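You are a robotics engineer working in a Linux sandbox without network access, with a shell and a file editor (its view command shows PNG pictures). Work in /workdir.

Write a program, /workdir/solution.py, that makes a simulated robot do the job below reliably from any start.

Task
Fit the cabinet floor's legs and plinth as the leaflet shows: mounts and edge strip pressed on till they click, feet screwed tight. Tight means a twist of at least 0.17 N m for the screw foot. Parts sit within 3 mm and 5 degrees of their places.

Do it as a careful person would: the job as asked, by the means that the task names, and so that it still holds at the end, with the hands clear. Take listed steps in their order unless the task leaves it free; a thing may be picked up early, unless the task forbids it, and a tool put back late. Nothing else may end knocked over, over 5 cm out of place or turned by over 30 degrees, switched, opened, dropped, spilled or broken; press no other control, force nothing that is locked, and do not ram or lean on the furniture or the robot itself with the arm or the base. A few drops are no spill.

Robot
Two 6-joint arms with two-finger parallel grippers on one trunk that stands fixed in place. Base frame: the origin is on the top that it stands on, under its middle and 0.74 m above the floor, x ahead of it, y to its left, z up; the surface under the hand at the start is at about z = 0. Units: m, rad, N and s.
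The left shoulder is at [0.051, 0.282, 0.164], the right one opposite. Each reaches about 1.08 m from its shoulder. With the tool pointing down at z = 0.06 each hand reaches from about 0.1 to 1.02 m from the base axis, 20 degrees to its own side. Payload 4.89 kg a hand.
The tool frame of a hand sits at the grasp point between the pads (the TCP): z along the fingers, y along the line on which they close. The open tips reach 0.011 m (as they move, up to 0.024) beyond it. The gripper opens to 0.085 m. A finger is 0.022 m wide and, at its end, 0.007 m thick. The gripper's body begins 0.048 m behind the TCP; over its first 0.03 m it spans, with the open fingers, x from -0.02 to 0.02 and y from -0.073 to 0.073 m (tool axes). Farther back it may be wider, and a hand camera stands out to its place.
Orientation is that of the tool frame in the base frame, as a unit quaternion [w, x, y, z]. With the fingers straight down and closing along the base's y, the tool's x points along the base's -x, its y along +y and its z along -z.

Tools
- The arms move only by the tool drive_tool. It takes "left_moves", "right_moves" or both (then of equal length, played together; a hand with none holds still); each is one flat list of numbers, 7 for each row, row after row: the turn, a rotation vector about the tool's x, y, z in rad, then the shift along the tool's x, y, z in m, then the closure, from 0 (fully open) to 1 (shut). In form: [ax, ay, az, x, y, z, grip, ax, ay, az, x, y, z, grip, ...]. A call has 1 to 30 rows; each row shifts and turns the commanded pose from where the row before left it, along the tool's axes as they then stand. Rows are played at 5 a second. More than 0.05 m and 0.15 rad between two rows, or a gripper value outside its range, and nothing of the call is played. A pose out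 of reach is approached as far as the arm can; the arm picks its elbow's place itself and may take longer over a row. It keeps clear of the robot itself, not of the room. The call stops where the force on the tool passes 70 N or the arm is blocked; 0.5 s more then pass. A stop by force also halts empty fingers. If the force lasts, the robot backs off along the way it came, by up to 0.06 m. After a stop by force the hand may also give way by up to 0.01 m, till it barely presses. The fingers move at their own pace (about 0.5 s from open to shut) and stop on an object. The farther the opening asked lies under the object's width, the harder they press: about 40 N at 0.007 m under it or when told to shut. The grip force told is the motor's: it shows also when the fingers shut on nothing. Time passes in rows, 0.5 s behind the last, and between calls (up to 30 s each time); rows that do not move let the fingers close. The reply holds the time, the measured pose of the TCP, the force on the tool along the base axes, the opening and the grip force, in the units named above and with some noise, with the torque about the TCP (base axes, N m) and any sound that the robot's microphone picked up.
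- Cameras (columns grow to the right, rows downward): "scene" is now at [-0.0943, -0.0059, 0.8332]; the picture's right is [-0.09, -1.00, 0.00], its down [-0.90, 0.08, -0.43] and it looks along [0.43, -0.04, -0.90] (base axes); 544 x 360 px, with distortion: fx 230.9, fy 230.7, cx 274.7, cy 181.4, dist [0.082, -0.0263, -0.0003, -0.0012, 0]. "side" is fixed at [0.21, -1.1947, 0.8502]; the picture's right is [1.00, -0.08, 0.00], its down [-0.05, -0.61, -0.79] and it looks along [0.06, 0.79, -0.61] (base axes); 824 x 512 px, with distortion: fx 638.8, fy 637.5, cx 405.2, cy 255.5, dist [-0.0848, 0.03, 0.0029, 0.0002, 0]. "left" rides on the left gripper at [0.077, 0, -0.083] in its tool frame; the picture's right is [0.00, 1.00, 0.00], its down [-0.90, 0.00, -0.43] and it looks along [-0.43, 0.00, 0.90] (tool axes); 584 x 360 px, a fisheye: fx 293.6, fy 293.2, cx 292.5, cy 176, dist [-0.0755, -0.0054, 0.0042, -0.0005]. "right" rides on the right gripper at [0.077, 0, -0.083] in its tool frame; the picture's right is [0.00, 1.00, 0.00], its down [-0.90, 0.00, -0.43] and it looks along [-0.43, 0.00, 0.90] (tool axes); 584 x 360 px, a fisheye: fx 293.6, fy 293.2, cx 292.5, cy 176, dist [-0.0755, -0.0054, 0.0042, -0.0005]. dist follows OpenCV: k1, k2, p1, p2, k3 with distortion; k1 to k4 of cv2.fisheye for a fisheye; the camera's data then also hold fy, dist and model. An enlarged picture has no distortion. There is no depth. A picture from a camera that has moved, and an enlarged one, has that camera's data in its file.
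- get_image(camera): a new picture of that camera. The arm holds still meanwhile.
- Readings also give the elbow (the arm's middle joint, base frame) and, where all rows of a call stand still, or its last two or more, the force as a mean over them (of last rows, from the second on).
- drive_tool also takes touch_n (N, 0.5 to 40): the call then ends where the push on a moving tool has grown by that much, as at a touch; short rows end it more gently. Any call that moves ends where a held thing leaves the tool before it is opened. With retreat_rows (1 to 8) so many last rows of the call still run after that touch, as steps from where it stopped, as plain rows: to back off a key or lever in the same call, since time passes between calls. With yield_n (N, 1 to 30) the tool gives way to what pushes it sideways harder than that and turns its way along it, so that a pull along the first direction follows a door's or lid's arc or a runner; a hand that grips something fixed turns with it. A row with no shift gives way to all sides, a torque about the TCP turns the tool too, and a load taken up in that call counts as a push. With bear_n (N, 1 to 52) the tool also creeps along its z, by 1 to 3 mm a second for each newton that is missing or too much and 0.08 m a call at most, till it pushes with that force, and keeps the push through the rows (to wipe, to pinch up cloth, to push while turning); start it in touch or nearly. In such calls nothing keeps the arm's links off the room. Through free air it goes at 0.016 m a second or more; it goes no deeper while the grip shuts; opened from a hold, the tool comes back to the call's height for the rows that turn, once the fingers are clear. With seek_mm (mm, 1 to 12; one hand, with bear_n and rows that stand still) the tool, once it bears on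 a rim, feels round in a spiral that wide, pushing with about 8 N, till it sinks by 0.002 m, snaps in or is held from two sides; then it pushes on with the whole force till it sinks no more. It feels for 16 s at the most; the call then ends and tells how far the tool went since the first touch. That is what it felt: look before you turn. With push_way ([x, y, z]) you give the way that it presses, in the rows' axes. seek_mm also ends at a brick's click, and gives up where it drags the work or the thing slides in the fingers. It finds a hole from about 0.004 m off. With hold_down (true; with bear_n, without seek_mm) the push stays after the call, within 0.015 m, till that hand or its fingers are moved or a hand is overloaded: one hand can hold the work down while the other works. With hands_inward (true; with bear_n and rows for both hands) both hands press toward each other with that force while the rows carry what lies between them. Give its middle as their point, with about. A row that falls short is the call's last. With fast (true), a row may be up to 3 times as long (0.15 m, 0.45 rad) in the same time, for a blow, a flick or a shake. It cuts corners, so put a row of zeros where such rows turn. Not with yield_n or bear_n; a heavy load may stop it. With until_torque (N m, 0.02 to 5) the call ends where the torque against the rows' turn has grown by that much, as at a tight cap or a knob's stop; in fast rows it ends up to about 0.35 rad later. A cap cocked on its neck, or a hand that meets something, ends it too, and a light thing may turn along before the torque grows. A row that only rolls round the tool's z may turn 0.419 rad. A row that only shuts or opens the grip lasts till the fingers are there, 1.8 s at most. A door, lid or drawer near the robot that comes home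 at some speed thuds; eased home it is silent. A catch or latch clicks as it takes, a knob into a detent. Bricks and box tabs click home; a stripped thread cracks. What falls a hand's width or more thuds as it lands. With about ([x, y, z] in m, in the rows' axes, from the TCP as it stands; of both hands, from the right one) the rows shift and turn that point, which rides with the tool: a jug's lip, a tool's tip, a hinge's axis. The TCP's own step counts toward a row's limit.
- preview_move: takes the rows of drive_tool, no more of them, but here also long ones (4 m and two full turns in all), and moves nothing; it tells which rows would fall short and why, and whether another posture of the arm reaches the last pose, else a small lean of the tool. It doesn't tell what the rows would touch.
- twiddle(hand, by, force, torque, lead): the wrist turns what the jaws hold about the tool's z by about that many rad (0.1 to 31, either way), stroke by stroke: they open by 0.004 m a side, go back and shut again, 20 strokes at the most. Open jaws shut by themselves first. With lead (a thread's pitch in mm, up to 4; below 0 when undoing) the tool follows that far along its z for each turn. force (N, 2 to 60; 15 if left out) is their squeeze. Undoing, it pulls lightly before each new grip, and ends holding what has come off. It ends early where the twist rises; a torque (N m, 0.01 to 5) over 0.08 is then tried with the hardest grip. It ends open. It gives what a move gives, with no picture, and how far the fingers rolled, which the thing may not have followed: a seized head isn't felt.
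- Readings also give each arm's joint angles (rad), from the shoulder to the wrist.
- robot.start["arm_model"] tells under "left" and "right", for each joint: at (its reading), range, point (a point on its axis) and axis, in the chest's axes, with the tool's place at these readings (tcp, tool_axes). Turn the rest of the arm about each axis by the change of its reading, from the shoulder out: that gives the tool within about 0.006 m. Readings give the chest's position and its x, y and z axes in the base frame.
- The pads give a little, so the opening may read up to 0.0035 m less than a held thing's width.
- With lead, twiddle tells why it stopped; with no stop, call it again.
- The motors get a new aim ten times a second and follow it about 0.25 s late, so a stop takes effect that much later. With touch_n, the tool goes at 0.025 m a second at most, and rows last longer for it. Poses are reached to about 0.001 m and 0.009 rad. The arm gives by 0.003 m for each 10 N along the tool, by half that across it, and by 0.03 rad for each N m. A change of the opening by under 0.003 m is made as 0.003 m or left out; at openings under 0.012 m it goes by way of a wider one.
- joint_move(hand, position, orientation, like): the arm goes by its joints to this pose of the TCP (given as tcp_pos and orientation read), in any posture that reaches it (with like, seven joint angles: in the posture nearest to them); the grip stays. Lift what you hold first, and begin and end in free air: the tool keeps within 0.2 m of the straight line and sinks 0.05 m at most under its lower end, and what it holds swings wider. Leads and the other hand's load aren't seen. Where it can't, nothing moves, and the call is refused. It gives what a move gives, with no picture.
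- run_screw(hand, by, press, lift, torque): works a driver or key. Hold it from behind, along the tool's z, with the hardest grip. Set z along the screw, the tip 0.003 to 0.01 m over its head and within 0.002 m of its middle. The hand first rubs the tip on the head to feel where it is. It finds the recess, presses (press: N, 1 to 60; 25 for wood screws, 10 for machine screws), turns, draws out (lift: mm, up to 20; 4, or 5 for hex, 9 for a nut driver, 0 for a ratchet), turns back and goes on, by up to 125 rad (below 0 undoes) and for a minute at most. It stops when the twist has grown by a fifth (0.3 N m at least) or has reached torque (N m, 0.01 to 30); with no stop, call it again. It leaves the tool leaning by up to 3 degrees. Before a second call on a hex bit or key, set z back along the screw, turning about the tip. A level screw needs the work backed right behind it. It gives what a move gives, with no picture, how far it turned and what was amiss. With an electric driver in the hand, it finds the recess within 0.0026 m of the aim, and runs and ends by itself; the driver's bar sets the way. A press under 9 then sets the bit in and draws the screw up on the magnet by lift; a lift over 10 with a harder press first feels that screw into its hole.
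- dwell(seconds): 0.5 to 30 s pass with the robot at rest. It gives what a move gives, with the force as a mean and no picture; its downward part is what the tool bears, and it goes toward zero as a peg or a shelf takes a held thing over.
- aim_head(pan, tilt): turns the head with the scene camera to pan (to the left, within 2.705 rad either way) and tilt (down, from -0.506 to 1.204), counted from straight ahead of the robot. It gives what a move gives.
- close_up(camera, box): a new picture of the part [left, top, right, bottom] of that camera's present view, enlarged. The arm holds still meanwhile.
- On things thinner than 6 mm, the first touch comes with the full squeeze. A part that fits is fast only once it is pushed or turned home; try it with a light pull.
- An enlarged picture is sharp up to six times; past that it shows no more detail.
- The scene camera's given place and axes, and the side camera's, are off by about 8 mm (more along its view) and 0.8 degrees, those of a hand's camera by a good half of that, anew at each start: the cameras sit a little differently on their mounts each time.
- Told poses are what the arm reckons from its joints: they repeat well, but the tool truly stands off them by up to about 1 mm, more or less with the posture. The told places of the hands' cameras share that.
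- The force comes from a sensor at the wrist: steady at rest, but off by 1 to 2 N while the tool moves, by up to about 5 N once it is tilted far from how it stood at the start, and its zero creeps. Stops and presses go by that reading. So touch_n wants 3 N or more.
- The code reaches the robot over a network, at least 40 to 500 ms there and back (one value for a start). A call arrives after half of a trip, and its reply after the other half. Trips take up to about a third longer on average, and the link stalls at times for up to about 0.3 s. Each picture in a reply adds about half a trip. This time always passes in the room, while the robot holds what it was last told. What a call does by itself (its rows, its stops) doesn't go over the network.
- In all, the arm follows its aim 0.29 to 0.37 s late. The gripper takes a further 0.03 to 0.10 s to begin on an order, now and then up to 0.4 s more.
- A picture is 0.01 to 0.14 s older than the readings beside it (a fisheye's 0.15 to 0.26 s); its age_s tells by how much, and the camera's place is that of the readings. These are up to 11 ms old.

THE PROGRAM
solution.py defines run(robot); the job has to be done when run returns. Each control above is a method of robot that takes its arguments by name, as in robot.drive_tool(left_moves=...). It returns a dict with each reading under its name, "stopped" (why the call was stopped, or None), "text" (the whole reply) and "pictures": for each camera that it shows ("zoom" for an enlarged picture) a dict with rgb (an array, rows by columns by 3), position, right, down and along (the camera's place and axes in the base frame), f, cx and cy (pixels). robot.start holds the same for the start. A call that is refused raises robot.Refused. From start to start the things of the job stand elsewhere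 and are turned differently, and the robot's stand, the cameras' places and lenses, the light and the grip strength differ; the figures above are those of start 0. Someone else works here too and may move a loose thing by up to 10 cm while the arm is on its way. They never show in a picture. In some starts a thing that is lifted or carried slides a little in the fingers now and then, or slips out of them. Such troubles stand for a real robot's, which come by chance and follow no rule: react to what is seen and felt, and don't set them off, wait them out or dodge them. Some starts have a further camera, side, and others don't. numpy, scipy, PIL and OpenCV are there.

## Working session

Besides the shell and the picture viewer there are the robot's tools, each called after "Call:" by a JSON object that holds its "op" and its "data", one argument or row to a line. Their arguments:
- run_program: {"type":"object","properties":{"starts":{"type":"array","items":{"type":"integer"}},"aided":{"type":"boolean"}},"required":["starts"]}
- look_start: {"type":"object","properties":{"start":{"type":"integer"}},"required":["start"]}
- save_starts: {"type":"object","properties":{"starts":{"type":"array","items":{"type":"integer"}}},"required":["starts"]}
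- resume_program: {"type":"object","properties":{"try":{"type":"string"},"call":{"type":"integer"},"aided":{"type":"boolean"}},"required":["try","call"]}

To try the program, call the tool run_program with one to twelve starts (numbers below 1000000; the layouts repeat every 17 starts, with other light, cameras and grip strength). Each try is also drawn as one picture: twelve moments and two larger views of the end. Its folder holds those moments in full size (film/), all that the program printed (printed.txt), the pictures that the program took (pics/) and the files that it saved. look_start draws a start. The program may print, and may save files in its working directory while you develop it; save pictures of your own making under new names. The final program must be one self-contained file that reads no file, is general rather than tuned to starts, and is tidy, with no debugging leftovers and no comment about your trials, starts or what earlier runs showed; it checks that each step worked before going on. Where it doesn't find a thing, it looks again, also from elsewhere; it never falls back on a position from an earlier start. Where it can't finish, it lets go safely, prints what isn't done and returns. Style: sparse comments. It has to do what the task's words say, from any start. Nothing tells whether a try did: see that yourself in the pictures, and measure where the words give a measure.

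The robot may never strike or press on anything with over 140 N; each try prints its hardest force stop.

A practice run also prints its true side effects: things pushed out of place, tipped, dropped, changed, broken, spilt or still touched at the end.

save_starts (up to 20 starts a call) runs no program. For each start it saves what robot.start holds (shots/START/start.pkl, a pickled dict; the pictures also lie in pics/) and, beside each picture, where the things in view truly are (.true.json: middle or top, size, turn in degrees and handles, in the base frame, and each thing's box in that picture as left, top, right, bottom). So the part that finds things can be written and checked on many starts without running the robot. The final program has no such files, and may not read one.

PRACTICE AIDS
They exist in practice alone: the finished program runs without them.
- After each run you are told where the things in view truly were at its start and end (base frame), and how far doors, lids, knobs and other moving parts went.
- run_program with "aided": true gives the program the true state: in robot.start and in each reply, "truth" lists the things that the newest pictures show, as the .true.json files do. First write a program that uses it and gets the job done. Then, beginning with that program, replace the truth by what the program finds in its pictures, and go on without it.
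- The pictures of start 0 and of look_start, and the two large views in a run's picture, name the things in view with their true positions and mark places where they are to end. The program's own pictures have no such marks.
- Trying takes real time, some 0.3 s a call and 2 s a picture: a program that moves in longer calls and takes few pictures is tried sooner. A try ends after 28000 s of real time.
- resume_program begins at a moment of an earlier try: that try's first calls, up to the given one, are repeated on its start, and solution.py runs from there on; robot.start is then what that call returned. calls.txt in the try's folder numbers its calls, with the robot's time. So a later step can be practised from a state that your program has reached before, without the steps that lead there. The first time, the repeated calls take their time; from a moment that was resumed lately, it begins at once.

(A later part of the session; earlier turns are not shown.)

```bash
cd /workdir && cat src/j_plan.py src/k_carry.py; cat exp/dbg.py
```

```text
# ---------------------------------------------------------------- choosing grasps

class Grasps:
    """Tool poses in a thing's frame, all of one width, that keep the hand off the rest of the thing."""

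    def __init__(self, kind, width, specs, axes=np.eye(3), seats=True):
        poses, costs = [], []
        for point, across, lean, depth, cost in specs:
            closing = heading(math.radians(across))
            closing, approach = axes @ closing, axes @ rot(closing * math.radians(lean)) @ -Z
            for flip in 1, -1:
                poses.append(pose(frame(approach, flip * closing), point - approach * (tip_reach(width) - depth)))
                costs.append(cost)
        T, keep = np.array(poses), True
        for back, spare in (0, 0.003), (0.012, 0.006), (0.024, 0.006), (0.04, 0.006):
            balls = hand_balls(width + spare)
            pts = (balls[:, :3] - back * Z) @ T[:, :3, :3].transpose(0, 2, 1) + T[:, None, :3, 3]
            keep &= gaps(kind.solids, pts, balls[:, 3], 0.002).min(1) > 0
        self.width, self.T, self.cost, self.seats = width, T[keep], np.array(costs)[keep], seats


def corner_drop(lean, depth=0.009):
    """How far a leaning fingertip's corner lies beyond the point that is gripped."""
    return depth * abs(math.cos(math.radians(lean))) + 0.011 * abs(math.sin(math.radians(lean)))


def grasp_table():
    """Grasps by kind; those that cannot seat a part only serve to get it out of a tight place."""
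    around, skew = range(0, 360, 10), lambda a: abs(math.sin(math.radians(a)))
    along = [(x, lean) for x in np.arange(-0.12, 0.13, 0.03) for lean in (0, 20, -20, 35, -35, 50, -50)]
    return {
        MOUNT: [Grasps(MOUNT, 0.034, [((0, 0, 0.0055 + corner_drop(lean)), a, lean, 0.009, 0.3 * skew(a))
                                      for a in around for lean in (0, 15, 28, 38, 46, 54, 62)]),
                Grasps(MOUNT, 0.034, [((0, 0, z), a, lean, depth, cost + 0.5 * skew(a)) for a in around
                                      for lean in range(65, 150, 10) for z, depth, cost in
                                      ((0.022, 0.009, 0), (0.034, 0.009, 0.1), (0.043, 0.009, 0.3), (0.034, 0.005, 0.5))],
                       seats=False),
                Grasps(MOUNT, 0.058, [((0, y, z), a, lean, 0.005, 1) for a in (0, 180) for lean in range(35, 160, 10)
                                      for y in (-0.008, 0, 0.008) for z in (-0.002, 0.006)], seats=False),
                Grasps(MOUNT, 0.061, [((x, 0, 0.0195), 90, lean, 0.007, 1.5) for x in (-0.0145, 0.0145)
                                      for lean in range(0, 360, 10)], tipped(90), False)],
        CLIP: [Grasps(CLIP, 0.044, [((0, 0, min(0.004 + corner_drop(lean), 0.016)), a, lean, 0.009, 0.2 * skew(a))
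                                    for a in around for lean in (0, 15, 30, 40, 50)]),
               Grasps(CLIP, 0.044, [((0, 0, 0.011), a, lean, 0.005, 0.5) for a in around
                                    for lean in range(60, 181, 15)], seats=False),
               Grasps(CLIP, 0.0715, [((0, -0.0138, 0.016), a, lean, 0.007, 0.8) for a in (90, 270)
                                     for lean in range(0, 181, 15)], seats=False),
               Grasps(CLIP, 0.024, [((0, y, 0.018), a, lean, 0.007, 1) for a in (0, 180) for y in (-0.038, -0.052)
                                    for lean in range(0, 181, 15)], seats=False)],
        FOOT: [Grasps(FOOT, 0.0516, [((0, 0, 0.05), a, lean, 0.013, 0.6 * (lean > 0)) for a in around
                                     for lean in (0, 20, 35, 50)]),
               Grasps(FOOT, 0.034, [((0, 0, 0.043 - corner_drop(lean)), a, lean, 0.009, 0.5) for a in around
                                    for lean in (60, 75, 90, 105, 120, 130, 140, 160, 180)], seats=False)],
        BOARD: [Grasps(BOARD, 0.012, [((x, 0, 0.064), 90, lean, 0.012, 12 * abs(x)) for x, lean in along])],
        STRIP: [Grasps(STRIP, 0.019, [((x, 0, 0.0035 + corner_drop(lean, 0.006)), 90, lean, 0.006, 12 * abs(x))
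                                      for x, lean in along]),
                Grasps(STRIP, 0.019, [((x, 0, 0.0075), 90, lean, 0.003, 1 + 12 * abs(x)) for x in (-0.06, 0, 0.06)
                                      for lean in range(120, 250, 20)], seats=False)],
    }


class Move:
    """One carry: a hand takes a thing in a grasp and brings it to a target pose."""

    def __init__(self, cost, hand, thing, grasp, width, opening, target):
        self.cost, self.hand, self.thing, self.grasp = cost, hand, thing, grasp
        self.width, self.opening, self.target, self.final = width, opening, target, True


def awkwardness(T):
    """Grows as the tool leans and as its camera sinks to the bench."""
    lean = np.arccos(np.clip(-T[..., 2, 2], -1, 1))
    return lean ** 2 + 1.2 * np.maximum(0.45 - T[..., 2, :3] @ unit(CAMERA[:3, 3]), 0) + np.where(lean > 1.15, np.inf, 0)


STAND_OFF, LIFT = 0.07, 0.08


class Planner(Bench):
    def __init__(self, robot):
        super().__init__(robot)
        self.grasps = grasp_table()

    def tightness(self, hand, T, rise, solids, opening):
        """A cost for each tool pose, from the room along the ways in and up; infinite where there is none."""
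        balls, first = hand_balls(opening), hand.solve(T)
        least = np.where(np.isnan(first[:, 0]), -1, 0.012)
        for back, up in (0, 0), (0.02, 0), (0, 0.025), (0.045, 0), (0, rise / 2), (STAND_OFF, 0), (0, rise):
            live = np.flatnonzero(least > 0.0015)
            P = T[live].copy()
            P[:, :3, 3] += up * Z - back * P[:, :3, 2]
            q = hand.solve(P)
            free = hand.clearance(q, solids, balls, 0.012)
            least[live] = np.minimum(least[live], np.where(np.abs(q - first[live]).max(1) < 1, free, -1))
        return np.where(least > 0.0015, 0.003 / np.maximum(least, 0.0015), np.inf)

    def holds(self, hand, thing, family, poses, costs, rise, spare=0.008):
        """Adds to each grasp's cost that of holding the thing so at each pose; only the cheapest are checked."""
        T = np.array(poses)[:, None] @ family.T
        cost = costs + awkwardness(T)
        live = np.isfinite(cost)
        q = hand.solve(T[live])
        effort = 0.03 * np.abs(q - hand.q).sum(1) + 0.1 * (3 - hand.sign * q[:, 5]) * (thing.kind is FOOT and rise > LIFT)
        cost[live] += np.nan_to_num(effort, nan=np.inf)
        cost[cost.argsort(1).argsort(1) >= max(900 // len(T), 5)] = np.inf
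        live = np.isfinite(cost)
        cost[live] += self.tightness(hand, T[live], rise, self.solids(hand, [thing]), family.width + spare)
        return cost

    def families(self, thing, seating):
        return [(hand, family) for hand in self.hands for family in self.grasps[thing.kind] if family.seats or not seating]

    def moves(self, thing, targets, rise, seating):
        """For each target pose, the best way to carry the thing there in one grasp, or None."""
        best, spares = [None] * len(targets), (0.014, 0.007)
        for hand, family in self.families(thing, seating):
            picks = np.vstack([self.holds(hand, thing, family, [thing.T], family.cost + 0.006 / s, LIFT, s) for s in spares])
            costs = self.holds(hand, thing, family, targets, picks.min(0), rise)
            for n, (k, cost) in enumerate(zip(costs.argmin(1), costs.min(1))):
                if cost < (best[n].cost if best[n] else np.inf):
                    opening = family.width + spares[picks[:, k].argmin()]
                    best[n] = Move(cost, hand, thing, family.T[k], family.width, opening, targets[n])
        return best

    def free_spots(self, thing):
        """Clear places on the bench, the roomiest first."""
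        grid = level_grid((0.42, 0, 0.012), 0.02, (12, 34)).reshape(-1, 3)
        solids = self.blockers([thing]) + self.fixtures + [s for hand in self.hands for s in hand.base()]
        room = np.minimum(gaps(solids, grid, most=0.12), -self.top.distance(grid) - 0.03)
        worth, spots = np.where(room > thing.kind.radius + 0.015, room + 0.1 - 0.05 * np.abs(grid[:, 1]), -1), []
        while len(spots) < 6 and worth.max() > 0:
            spots.append(grid[worth.argmax()] * (1, 1, 0))
            worth[np.linalg.norm(grid - spots[-1], axis=1) < 0.12] = -1
        return spots

    def detour(self, thing, targets, rise):
        """A move that sets the thing down elsewhere, from where it is easier to carry to a target."""
        poses = [moved(spin(k * math.pi / 6) @ rest, spot) for spot in self.free_spots(thing)
                 for rest in thing.kind.stable for k in range(12)]
        moves = [m for m in self.moves(thing, poses, LIFT, False) if m] if poses else []
        if not moves:
            return None
        onward = np.array([20 - 5 * m.target[2, 2] for m in moves])
        for hand, family in self.families(thing, True):
            costs = self.holds(hand, thing, family, targets, family.cost + 0.4, rise).min(0)
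            onward = np.minimum(onward, self.holds(hand, thing, family, [m.target for m in moves], costs, LIFT, 0.014).min(1))
        for move, rest in zip(moves, onward):
            move.cost, move.final = move.cost + rest, False
        return min(moves, key=lambda m: m.cost)

    def plan(self, things, targets, rise):
        """The next move toward bringing one of the things to one of the targets."""
        moves = [m for thing in things for m in self.moves(thing, targets, rise, True) if m]
        for thing in things:
            if min([m.cost for m in moves if m.final] + [m.cost - 3 for m in moves if not m.final], default=9) > 3.5:
                moves += filter(None, [self.detour(thing, targets, rise)])
        if not moves:
            raise NoWay(f"no way was found to move a {things[0].kind.name}")
        return min(moves, key=lambda m: m.cost)


# ---------------------------------------------------------------- picking up and setting down

SQUEEZE = 0.008


class Carrier(Planner):
    def __init__(self, robot):
        super().__init__(robot)
        self.last_seen = {}

    def lose(self, thing, where):
        self.things.remove(thing)
        self.last_seen[thing.kind], self.views = where * (1, 1, 0), []

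    def inspect(self, thing, view):
        """Checks a resting thing against a new picture and corrects its pose."""
        known = [t for t in self.things if t is not thing]
        seen = refine(thing, [view], self.top, known)
        if seen.score > SURE:
            if np.linalg.norm(seen.centre() - thing.centre()) < 0.003 and thing.views:
                seen = refine(thing, [view] + thing.views[:4], self.top, known)
        else:
            second = self.look(thing.centre(), 0.17 + thing.kind.radius, unlike=[view], but=[thing])
            seen = identify(thing.kind, [view] + [second] * bool(second), self.top, known, thing.T)
            if seen.score < SURE - 0.1:
                self.lose(thing, thing.centre())
                raise Setback(f"a {thing.kind.name} is not where it was")
        thing.T, thing.views = seen.T, seen.views

    def fits(self, hand, T, but):
        return hand.clearance(hand.solve(T), self.solids(hand, but), hand_balls(hand.gap))[0] > -0.0005

    def take(self, move):
        """Picks a thing up; False if it lies otherwise than the move was planned for."""
        hand, thing = move.hand, move.thing
        planned = thing.T @ move.grasp
        hand.opening = move.opening
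        self.go(hand, planned @ shift(z=-STAND_OFF), [planned, moved(planned, Z * LIFT)])
        self.inspect(thing, hand.picture())
        T = thing.T @ move.grasp
        dist, angle = apart(hand.T @ shift(z=STAND_OFF), T)
        if dist > 0.012 or angle > 0.2 or not self.fits(hand, T, [thing]):
            return False
        hand.move(T @ shift(z=-0.05))
        hand.exit = T @ shift(z=-STAND_OFF)
        if hand.feel(T, 6) and apart(hand.T, T)[0] > 0.002:
            thing.views = []
            raise Setback(f"the fingers met something on the way to a {thing.kind.name}")
        hand.grip(move.width - SQUEEZE)
        self.views, thing.views = [], []
        if abs(hand.gap - move.width + 0.001) > 0.0035:
            hand.grip(move.opening)
            raise Setback(f"a {thing.kind.name} was not gripped well")
        hand.load, hand.hold, hand.exit = thing, inv(hand.T) @ thing.T, moved(T, Z * LIFT)
        hand.leave()
        return True

    def watch(self, hand):
        """The hands that see a held thing, once the other one has gone to see it from the side."""
        other, thing = hand.other, hand.load
        postures = hand.solve([hand.T, hand.exit, hand.T @ shift(z=-STAND_OFF), moved(hand.T, Z * -0.04)])
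        solids = self.solids(other) + [s for q in postures if not np.isnan(q[0]) for s in hand.occupied(q)]
        screens = self.solids(other, [thing]) + hand.shape(False)
        pts = thing.kind.balls(thing.T)[:, :3]
        pts, options = pts[::1 + len(pts) // 20], []
        for extra in 0, 0.08, 0.16:
            far = 0.21 + 0.7 * thing.kind.radius + extra
            q, back = self.vantages(other, thing.centre(), far, solids, lowest=0.3)
            cameras = np.repeat(thing.centre() + far * back, len(pts), 0)
            unseen = hidden(np.tile(pts, (len(q), 1)), cameras, screens).reshape(-1, len(pts)).mean(1)
            effort = np.abs((q - other.q) * (1, 1, 0.8, 0.6, 0.6, 0.5)).sum(1)
            options += zip(6 * unseen - 3 * np.abs(back @ hand.T[:3, 1]) + 0.1 * effort + 8 * extra, q)
        return [hand] + [other] * any(self.drive(other, q) for _, q in sorted(options, key=lambda o: o[0])[:3])

    def check_hold(self, hand, views):
        """Measures how the thing sits between the fingers."""
        thing, T = hand.load, hand.T
        if hand.dropped():
            raise Setback(f"a {thing.kind.name} slipped out")
        axes = frame(T[:3, 1], thing.T[:3, 2] + 0.01 * T[:3, 2])
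        blockers, best = self.blockers([thing]), (0, thing.T)
        guesses = [(0, 0, 0)] + [(a, x, z) for a in (0, 0.2, -0.2) for x, z in
                                 ((0, 0), (0, 0.007), (0.007, 0.003), (-0.007, 0.003))][1:]
        for angle, x, z in guesses:
            trial = Thing(thing.kind, T @ pose(rot(Y * angle), (x, 0, z)) @ hand.hold)
            score = support(fit([trial], views, blockers, [0.01, 0.08, 0.08, 0.003, 0.003, 0.0005], 0.005, axes))
            best = max(best, (score, trial.T), key=lambda b: b[0])
            if score > 0.7:
                break
        if best[0] > 0.4:
            thing.T, hand.hold = best[1], inv(T) @ best[1]
        return best[0]

    def let_go(self, hand):
        hand.relax()
        hand.grip(hand.opening + SQUEEZE + 0.008)
        hand.load, hand.exit = None, hand.T @ shift(z=-STAND_OFF)
        hand.leave()

    def set_down(self, hand, target):
        thing, T = hand.load, target @ inv(hand.hold)
        self.go(hand, moved(T, Z * LIFT), [T])
        self.check_hold(hand, [hand.picture()])
        T = target @ inv(hand.hold)
        if not self.fits(hand, T, []):
            T = moved(hand.T, Z * -LIFT)
        hand.exit = hand.T
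        hand.move(moved(T, Z * 0.03))
        hand.zero()
        hand.feel(moved(T, Z * -0.006), 4, 0.003)
        self.let_go(hand)
        thing.T = moved(target, (thing.centre() - apply(target, thing.kind.middle)) * (1, 1, 0))
        self.inspect(thing, self.note(hand.picture()))

    def recover(self):
        """Brings the hands back into free air, empty."""
        for hand in self.hands:
            if hand.load and hand.dropped():
                self.lose(hand.load, hand.T[:3, 3])
                hand.load = None
            if hand.exit is not None:
                hand.relax()
                if not hand.load and hand.reading("grip_force") > 10:
                    hand.grip(hand.gap + 0.008)
                hand.leave()
        for hand in self.hands:
            if hand.load:
                self.set_down(hand, self.refuge(hand))

    def refuge(self, hand):
        """A pose on the bench in which the hand can leave what it holds."""
        thing, grasp = hand.load, inv(hand.hold)
        poses = np.array([moved(spin(k * math.pi / 6) @ rest, spot) for spot in self.free_spots(thing)
                          for rest in thing.kind.rests for k in range(12)])
        cost = awkwardness(poses @ grasp) + self.tightness(hand, poses @ grasp, LIFT, self.solids(hand), hand.gap + 0.008)
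        if not np.isfinite(cost).any():
            raise NoWay(f"there is no room to set a {thing.kind.name} down")
        return poses[cost.argmin()]


# ================================================================ development only
import time, traceback, pickle
LOG = open('log.txt', 'w')
def log(*a): print('%5.0f' % Spy.now, '#%d' % Spy.calls, *a, file=LOG, flush=True)
mm = lambda v: '(' + ','.join('%.1f' % (1000 * x) for x in np.atleast_1d(v)) + ')'
dg = lambda a: '%.1f' % math.degrees(a)
NAMES = {'panel': 'cabinet', 'mount': 'leg mount', 'clip': 'plinth clip', 'foot': 'screw foot', 'board': 'plinth board', 'strip': 'plinth edge'}
REC = open('replies.pkl', 'wb')
def bare(r): return {**r, 'pictures': {k: {a: b for a, b in p.items() if a != 'rgb'} for k, p in (r.get('pictures') or {}).items()}}
class Spy:
    now, calls, truth, last = 0.0, 0, [], ''
    def __init__(s, r): s.r, s.start, s.Refused = r, r.start, r.Refused
    def __getattr__(s, name):
        def call(**kw):
            out = getattr(s.r, name)(**kw); Spy.calls += 1; Spy.now = out.get('time', Spy.now)
            if name == 'get_image': Spy.truth = (Spy.truth if Spy.last == name else []) + (out.get('truth') or [])
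            Spy.last = name; pickle.dump((name, kw, bare(out)), REC); REC.flush()
            if name == 'get_image' and out.get('heard'): log('     HEARD', out['heard'])
            if name == 'drive_tool':
                side = 'left' if 'left_moves' in kw else 'right'; opt = {k: v for k, v in kw.items() if 'moves' not in k and k != 'push_way'}
                if out.get('heard') or opt or out['stopped']:
                    log('    ', side[0], opt, len(kw[side + '_moves']) // 7, 'p', mm(out[side + '_tcp_pos']), 'F', out[side + '_force'], 'T', out[side + '_torque'], 'gap', out[side + '_finger_gap'], 'q5', out[side + '_joint angles'][6], 'HEARD ' + str(out['heard']) if out.get('heard') else '', (out['stopped'] or '')[:110])
            return out
        return call
def err(t):
    c = [u for u in Spy.truth if u['name'].startswith(NAMES.get(t.kind.name, '?'))]
    if not c: return 'at ' + mm(t.centre())
    u = min(c, key=lambda u: np.linalg.norm(u['centre'] - t.centre()))
    T = flat_pose(0, 0, 0, math.radians(u['yaw'])) @ pose(tipped(u.get('tilt', 0)))
    yaw = wrap(yaw_of(t.T) - math.radians(u['yaw']), math.pi) if t.kind.period else 0
    return 'err %s yaw %s tilt %s/%s' % (mm(t.centre() - u['centre']), dg(yaw), dg(angle_between(t.T[:3, 2], Z)), u.get('tilt', 0))
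def spy(cls, name, show):
    old = getattr(cls, name)
    def new(s, *a, **k):
        t = time.process_time()
        try: out = old(s, *a, **k)
        except Setback as e: log(name, 'SETBACK', e); raise
        text = show(s, out, *a, **k)
        if text: log(name, text, '[%.1fs]' % (time.process_time() - t) if time.process_time() - t > 2 else '')
        return out
    setattr(cls, name, new)
ln = lambda T: round(math.degrees(angle_between(T[:3, 2], -Z)))
spy(Job, 'survey', lambda s, o: ' '.join('%s%d%s' % (t.kind.name[:2], 100 * t.score, mm(t.centre()).replace('.0', '')) for t in s.things))
spy(Job, 'plan', lambda s, m, *a: '%s %s %s cost %.1f w%d lean %d,%d %s to %s' % (m.hand.side, m.thing.kind.name, mm(m.thing.centre()), m.cost, 1000 * m.width, ln(m.thing.T @ m.grasp), ln(m.target @ m.grasp), 'FINAL' if m.final else 'detour', mm(m.target[:3, 3])))
spy(Job, 'inspect', lambda s, o, t, v: err(t))
spy(Job, 'take', lambda s, o, m: '%s gap %.1f' % (o, 1000 * m.hand.gap))
spy(Job, 'check_hold', lambda s, o, h, v: '%.2f %s hold %s' % (o, err(h.load), mm(inv(h.hold)[:3, 3])))
spy(Job, 'track', lambda s, o, v: '%.2f %s at %s %s' % (o, err(s.panel), mm(s.panel.T[:3, 3]), dg(yaw_of(s.panel.T))))
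spy(Job, 'lower', lambda s, o, *a: mm(o))
spy(Job, 'search', lambda s, o, k, *a, **kw: '' if o and not a else '%s %s' % (k.name, o))
spy(Job, 'look', lambda s, o, p, *a, **k: '%s %s' % (mm(p), bool(o)))
spy(Job, 'watch', lambda s, o, h: 'none' if len(o) < 2 else 'from %s in tool' % mm(inv(h.T)[:3, :3] @ ((o[1].T @ CAMERA)[:3, 3] - h.load.centre())))
spy(Job, 'stroke', lambda s, o, h, slot, a: '%s turned %.1f' % (o, slot.turned))
for _n in 'click_in', 'slide_on', 'push_in', 'start_thread': spy(Job, _n, lambda s, o, h, slot: '%s h %s' % (o, mm(s.height(h, slot))))
def checkpoint(s):
    sol = lambda o: (o.T, o.half, o.corner, o.grow)
    pickle.dump(dict(things=[(t.kind.name.upper(), t.T, t.score) for t in s.things], top=sol(s.top), fixtures=[sol(f) for f in s.fixtures],
        slots=[(s.things.index(k.part) if k.part else None, k.place, k.done, k.turned) for k in s.slots], home=s.state['home'], start=FIRST,
        hands=[(h.eye.T, h.eye.tone, h.opening, h.camera) for h in s.hands], state=bare(s.state), calls=Spy.calls), open('ck_%d.pkl' % Spy.calls, 'wb'))
def restore(s, ck):
    s.things = [Thing(globals()[k], T, sc) for k, T, sc in ck['things']]; s.panel = s.of(PANEL)[0]
    s.top, s.fixtures = Solid(*ck['top']), [Solid(*f) for f in ck['fixtures']]; s.state.update(ck['state']); Spy.calls = ck['calls']
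    for k, (i, k.place, k.done, k.turned) in ((k, v) for k, v in zip(s.slots, ck['slots'])): k.part = None if i is None else s.things[i]
    for h, v in zip(s.hands, ck['hands']): h.eye.T, h.eye.tone, h.opening, h.camera = v
spy(Job, 'fill', lambda s, o, slot: checkpoint(s) or '======== %s %s home %d' % (slot.kind.name, o, s.state['home']))
spy(Job, 'recover', lambda s, o: '')
spy(Job, 'seat', lambda s, o, *a: '')
_run = run
def run(robot):
    global FIRST
    robot = Spy(robot); FIRST = robot.start
    if robot.start.get('time', 0) > 1:
        ck = pickle.load(open(open('/workdir/exp/resume.txt').read().strip(), 'rb')); FIRST = robot.start = ck['start']
        Job.survey = lambda s: restore(s, ck)
    pickle.dump(bare(robot.start), REC)
    try: _run(robot)
    except Exception: log(traceback.format_exc()); print(traceback.format_exc()[-600:])
    log('cpu', time.process_time())
```

```bash
cd /workdir && ls; ls v | head -50; ls runs | tail -30; cat exp/e_board.py; cat tools/build.py tools/lg.sh; cat exp/resume.txt
```

```text
exp
pics
runs
shots
solution.py
src
start0
tools
v
a.png
b.png
leaf.png
side0.png
side12.png
side16.png
side4.png
side8.png
014_start9
015_start0
015_start6
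015_start9
016_start18
016_start19
016_start20
016_start21
016_start22
016_start24
016_start25
016_start27
016_start28
016_start29
016_start30
016_start31
017_start0
018_start0
019_start15
020_start0
020_start13
020_start5
020_start8
021_start0
021_start13
021_start3
021_start5
021_start7
021_start8
022_start8

def show(job, hand, tag):
    hand.picture()
    print(tag, int(Spy.now), ' '.join('%s(%d,%d,%d t%d)' % (t['name'].split()[1][:2], *[round(1000 * v) for v in t['centre']], t['tilt']) for t in Spy.truth if 'clip' in t['name'] or 'board' in t['name'] or 'panel' in t['name']), 'home', job.state['home'], 'F', np.round(hand.reading('force') - hand.tare[0], 1))
def work(job):
    job.survey()
    slot = job.steps[3][0]
    move = job.plan(job.loose(BOARD), [job.panel.T @ p for p in slot.places], 0.09)
    hand = move.hand; other = hand.other
    job.take(move); job.line_up(hand, slot, move.target); job.lower(hand, slot, 0.001)
    show(job, other, 'in'); T0 = hand.T; out = -job.panel.T[:3, 1]
    def release(tag):
        hand.grip(0.03); show(job, other, tag + ' open'); hand.robot.dwell(seconds=20); show(job, other, tag + ' later')
    for by in 0.002, 0.003:
        hand.move(moved(T0, by * out), 0.001); show(job, other, 'pulled %g' % by)
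        hand.feel(moved(hand.T, -0.002 * Z), 3, 0.001); show(job, other, 'down')
        release('%g' % by)
        hand.move(moved(T0, 0.004 * out)); hand.grip(0.004); hand.move(moved(T0, 0.0005 * Z), 0.001); show(job, other, 'regrip')
    for f in 15, 30:
        hand.press(f, -Z); show(job, other, 'press %d' % f)
    hand.relax(); release('pressed')
Job.work = work
Job.finish = lambda s: None
import glob,sys
def source(extra=(), upto='zz'):
    files=[f for f in sorted(glob.glob('/workdir/src/*.py')) if f.split('/')[-1][0]<=upto]
    return ''.join(open(f).read() for f in files+list(extra))
def load(upto='zz', extra=()):
    ns={}
    for f in [f for f in sorted(glob.glob('/workdir/src/*.py')) if f.split('/')[-1][0]<=upto]+list(extra):
        exec(compile(open(f).read(),f,'exec'),ns)
    return ns
if __name__=='__main__':
    upto=sys.argv[1] if len(sys.argv)>1 else 'zz'
    open('/workdir/solution.py','w').write(source(sys.argv[2:],upto))
#!/bin/bash
# lg.sh RUN FROM_PATTERN N : the log from the last line matching a pattern on
f=/workdir/runs/$1/log.txt; n=$(grep -n -E "$2" $f | ${4:-tail} -1 | cut -d: -f1)
tail -n +$n $f | head -$3 | sed -E "s/stopped in row ([0-9]+) \([a-z]+ hand\): (.{0,28}).*/STOP\1 \2/; s/ +/ /g; s/'//g; s/, /,/g" | cut -c1-${W:-170}
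/workdir/runs/021_start8/ck_648.pkl
```

View /workdir/start0/pics/000_side.png

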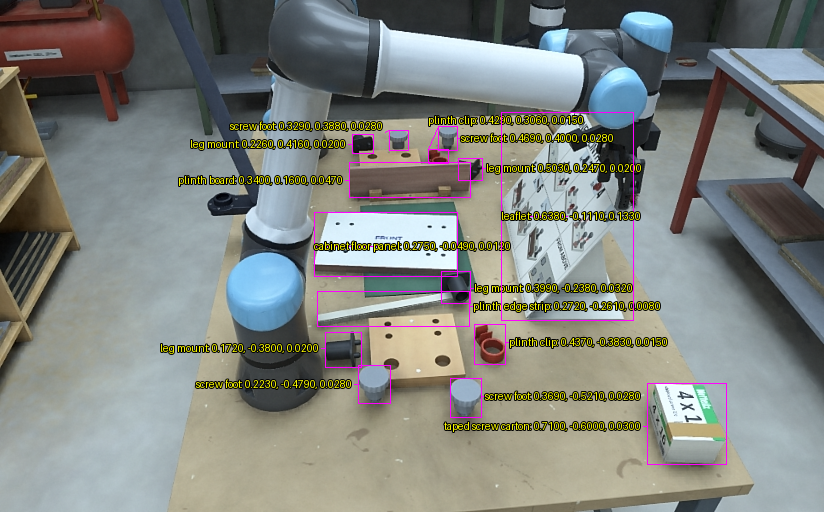

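View /workdir/v/leaf.png

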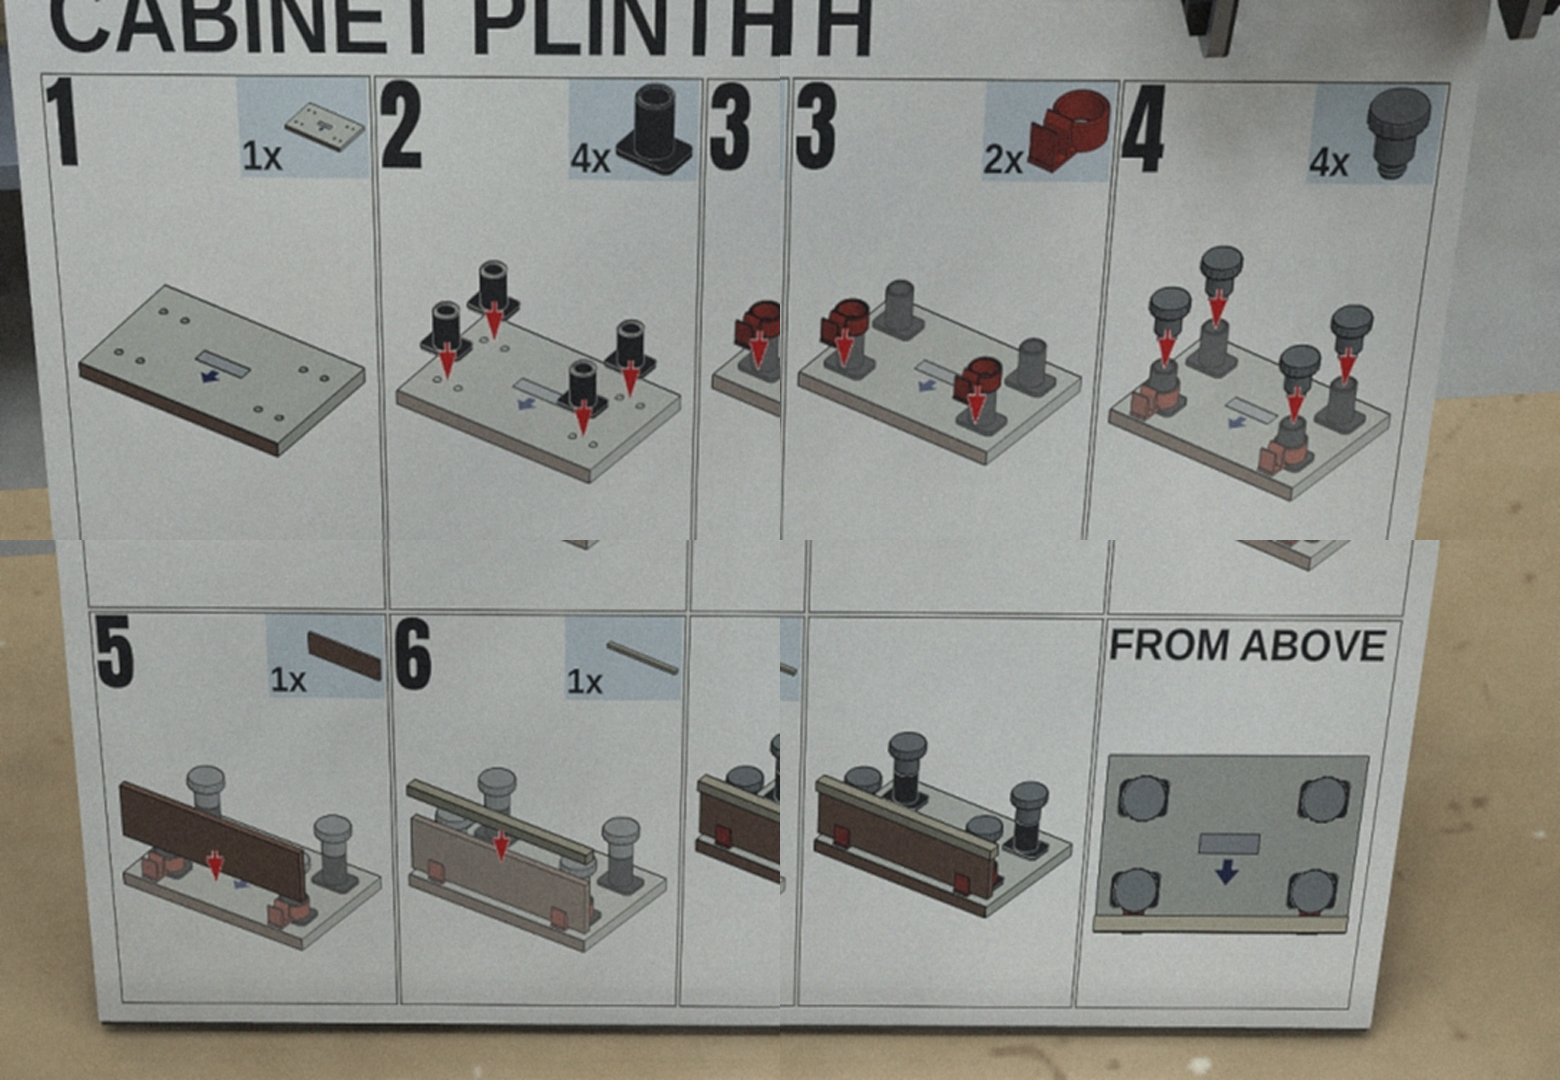

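```bash
cd /workdir && cat runs/022_start8/printed.txt | head -30; W=200 tools/lg.sh 021_start8 "======== board" 45
```

```text
in 1221 fl(328,-49,12 t0) cl(262,-154,41 t0) cl(261,56,41 t0) bo(238,-50,69 t1) home 4 F [-1.9  1.8  1.4]
pulled 0.002 1224 fl(328,-49,12 t0) cl(262,-154,41 t0) cl(260,56,41 t0) bo(237,-50,70 t0) home 4 F [-1.7  1.6  1.5]
down 1226 fl(328,-49,12 t0) cl(262,-154,41 t0) cl(260,56,41 t0) bo(237,-50,69 t0) home 4 F [-1.8  1.6  1.7]
0.002 open 1228 fl(328,-49,12 t0) cl(262,-154,41 t1) cl(260,56,41 t1) bo(236,-50,69 t1) home 4 F [-1.9  1.8  1.7]
0.002 later 1249 fl(328,-49,12 t0) cl(262,-154,41 t1) cl(260,56,41 t1) bo(236,-50,69 t1) home 4 F [-1.9  1.8  1.7]
regrip 1255 fl(327,-49,12 t0) cl(261,-154,41 t0) cl(259,56,41 t0) bo(237,-50,69 t1) home 4 F [-1.5  2.   1.3]
pulled 0.003 1257 fl(327,-49,12 t0) cl(261,-154,41 t0) cl(259,56,41 t0) bo(236,-50,69 t0) home 4 F [-1.9  1.6  1.3]
down 1259 fl(327,-49,12 t0) cl(261,-154,41 t0) cl(259,56,41 t0) bo(236,-50,69 t0) home 4 F [-1.6  1.9  1.2]
0.003 open 1261 fl(327,-49,12 t0) cl(261,-154,41 t1) cl(259,56,41 t1) bo(235,-50,69 t1) home 4 F [-1.5  2.   1.3]
0.003 later 1282 fl(327,-49,12 t0) cl(261,-154,41 t1) cl(259,56,41 t1) bo(235,-50,69 t1) home 4 F [-1.5  2.   1.3]
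regrip 1288 fl(327,-49,12 t0) cl(260,-154,41 t1) cl(259,56,41 t1) bo(236,-50,69 t1) home 4 F [-1.5  1.7  1.2]
press 15 1290 fl(327,-49,12 t0) cl(261,-154,41 t2) cl(260,56,41 t2) bo(236,-51,68 t1) home 4 F [-1.5  2.2  1.2]
press 30 1293 fl(327,-49,12 t0) cl(261,-155,41 t3) cl(260,55,41 t2) bo(237,-51,68 t0) home 4 F [-1.5  1.8  1.5]
pressed open 1298 fl(327,-49,12 t0) cl(261,-154,42 t7) cl(260,56,42 t7) bo(233,-50,67 t8) home 4 F [-1.7  1.8  1.3]
pressed later 1319 fl(327,-49,12 t0) cl(261,-154,42 t7) cl(260,56,42 t7) bo(233,-50,67 t8) home 4 F [-1.7  1.8  1.3]
Not fitted: board, strip
 1237 #685 fill ======== board True home 4 
 1237 #685 plan SETBACK no way was found to move a strip
 1237 #685 plan SETBACK no way was found to move a strip
 1237 #685 plan SETBACK no way was found to move a strip
 1237 #685 plan SETBACK no way was found to move a strip
 1237 #685 plan SETBACK no way was found to move a strip
 1237 #685 plan SETBACK no way was found to move a strip
 1237 #685 plan SETBACK no way was found to move a strip
 1237 #685 plan SETBACK no way was found to move a strip
 1237 #685 plan SETBACK no way was found to move a strip
 1237 #685 plan SETBACK no way was found to move a strip
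 1237 #685 fill ======== strip False home 4 
 1244 #687 cpu 66.554662131
```

```bash
cd /workdir && grep -n "========" runs/021_start0/log.txt; n=$(grep -n "======== clip" runs/021_start0/log.txt | tail -1 | cut -d: -f1); tail -n +$n runs/021_start0/log.txt | head -100 | grep -E "HEARD|====|start_thread|check_hold|plan" | sed -E "s/stopped in row ([0-9]+) \([a-z]+ hand\): (.{0,28}).*/STOP\1 \2/; s/ +/ /g; s/'//g; s/, /,/g" | cut -c1-210
```

```text
24:  205 #100 fill ======== mount True home 1 
41:  253 #123 fill ======== mount True home 2 
65:  388 #205 fill ======== mount True home 3 [3.1s]
89:  516 #279 fill ======== mount True home 4 [3.2s]
104:  570 #303 fill ======== clip True home 4 [3.3s]
121:  638 #343 fill ======== clip True home 4 
149:  756 #394 fill ======== foot True home 3 [2.8s]
179:  856 #433 fill ======== foot True home 2 [2.8s]
206:  982 #497 fill ======== foot True home 1 [2.2s]
238: 1122 #562 fill ======== foot True home 1 
254: 1169 #588 fill ======== board True home 1 
 638 #343 fill ======== clip True home 4 
 638 #343 plan right foot (369.5,-519.8,27.8) cost 1.0 w51 lean 0,0 FINAL to (385.1,-15.3,55.2) 
 678 #360 check_hold 0.81 err (-0.8,0.4,-0.1) yaw 0.0 tilt 0.5/0 hold (0.6,-0.5,57.7) 
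 686 #368 check_hold 0.80 err (0.2,0.8,-0.6) yaw 0.0 tilt 0.4/1 hold (0.5,-0.5,58.4) 
 691 #370 r {touch_n: 4} 5 p (385.7,-14.6,125.6) F [0.1,-0.1,2.4] T [0.0,-0.04,0.01] gap 0.0516 q5 -0.632 HEARD pop STOP5 the force on the tool change
 691 #370 start_thread True h (11.9) 
 756 #394 fill ======== foot True home 3 [2.8s]
 756 #394 plan right foot (329.5,388.8,27.5) cost 1.1 w51 lean 0,0 FINAL to (372.7,-118.3,54.5) 
 785 #406 check_hold 0.84 err (0.6,-0.1,-0.8) yaw 0.0 tilt 0.5/1 hold (0.0,-0.4,57.2) 
 788 #409 check_hold 0.82 err (0.3,0.2,-0.6) yaw 0.0 tilt 0.4/1 hold (-0.0,-0.0,57.4) 
 794 #411 start_thread True h (10.4) 
 800 #413 r {bear_n: 4,until_torque: 0.16} 11 p (372.6,-117.4,122.1) F [-1.7,1.6,2.7] T [0.34,0.31,0.04] gap 0.0512 q5 2.962 HEARD pop 
 802 #414 r {} 1 p (372.5,-117.4,122.1) F [0.7,-0.3,-0.5] T [0.02,0.08,0.01] gap 0.0636 q5 2.965 HEARD snap 
 816 #417 r {bear_n: 4,until_torque: 0.16} 24 p (373.0,-117.6,117.5) F [-0.1,0.6,3.8] T [0.07,0.07,0.03] gap 0.0508 q5 2.964 HEARD pop 
 818 #418 r {} 1 p (372.9,-118.0,116.1) F [0.3,-0.1,-0.2] T [-0.01,0.02,-0.01] gap 0.0643 q5 2.965 HEARD snap 
 829 #421 r {bear_n: 4,until_torque: 0.16} 24 p (373.1,-117.9,112.1) F [-0.4,-0.8,3.2] T [0.11,-0.06,0.04] gap 0.0508 q5 2.964 HEARD pop 
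 831 #422 r {} 1 p (373.1,-118.1,111.0) F [0.6,-0.1,-0.4] T [0.0,0.09,0.01] gap 0.0643 q5 2.96 HEARD snap 
 840 #425 r {bear_n: 4,until_torque: 0.16} 11 p (372.4,-118.1,109.6) F [-1.2,0.4,3.5] T [0.07,0.26,0.01] gap 0.0512 q5 -0.325 HEARD pop 
 856 #433 fill ======== foot True home 2 [2.8s]
 856 #433 plan left foot (469.0,401.2,28.2) cost 1.1 w51 lean 0,0 FINAL to (177.8,11.6,55.7) 
 894 #454 check_hold 0.80 err (0.5,-0.4,-1.6) yaw 0.0 tilt 0.7/1 hold (-0.9,0.2,60.4) 
 909 #467 check_hold 0.76 err (0.8,0.6,-1.0) yaw 0.0 tilt 0.8/1 hold (-1.0,0.3,60.6) 
 913 #469 l {touch_n: 4} 5 p (179.1,11.9,128.0) F [0.5,-0.5,2.2] T [0.11,0.01,0.01] gap 0.0516 q5 -1.065 HEARD pop STOP5 the force on the tool change
 913 #469 start_thread True h (11.2) 
 982 #497 fill ======== foot True home 1 [2.2s]
 982 #497 plan right foot (223.2,-478.4,27.5) cost 2.0 w51 lean 20,20 FINAL to (165.3,-91.1,55.0) 
 1019 #514 check_hold 0.82 err (-1.1,0.2,-0.4) yaw 0.0 tilt 0.9/0 hold (1.9,-0.2,56.6) 
 1028 #522 check_hold 0.86 err (-0.3,0.3,-0.5) yaw 0.0 tilt 0.8/1 hold (2.3,0.4,56.8) 
 1032 #524 start_thread True h (10.7) 
```

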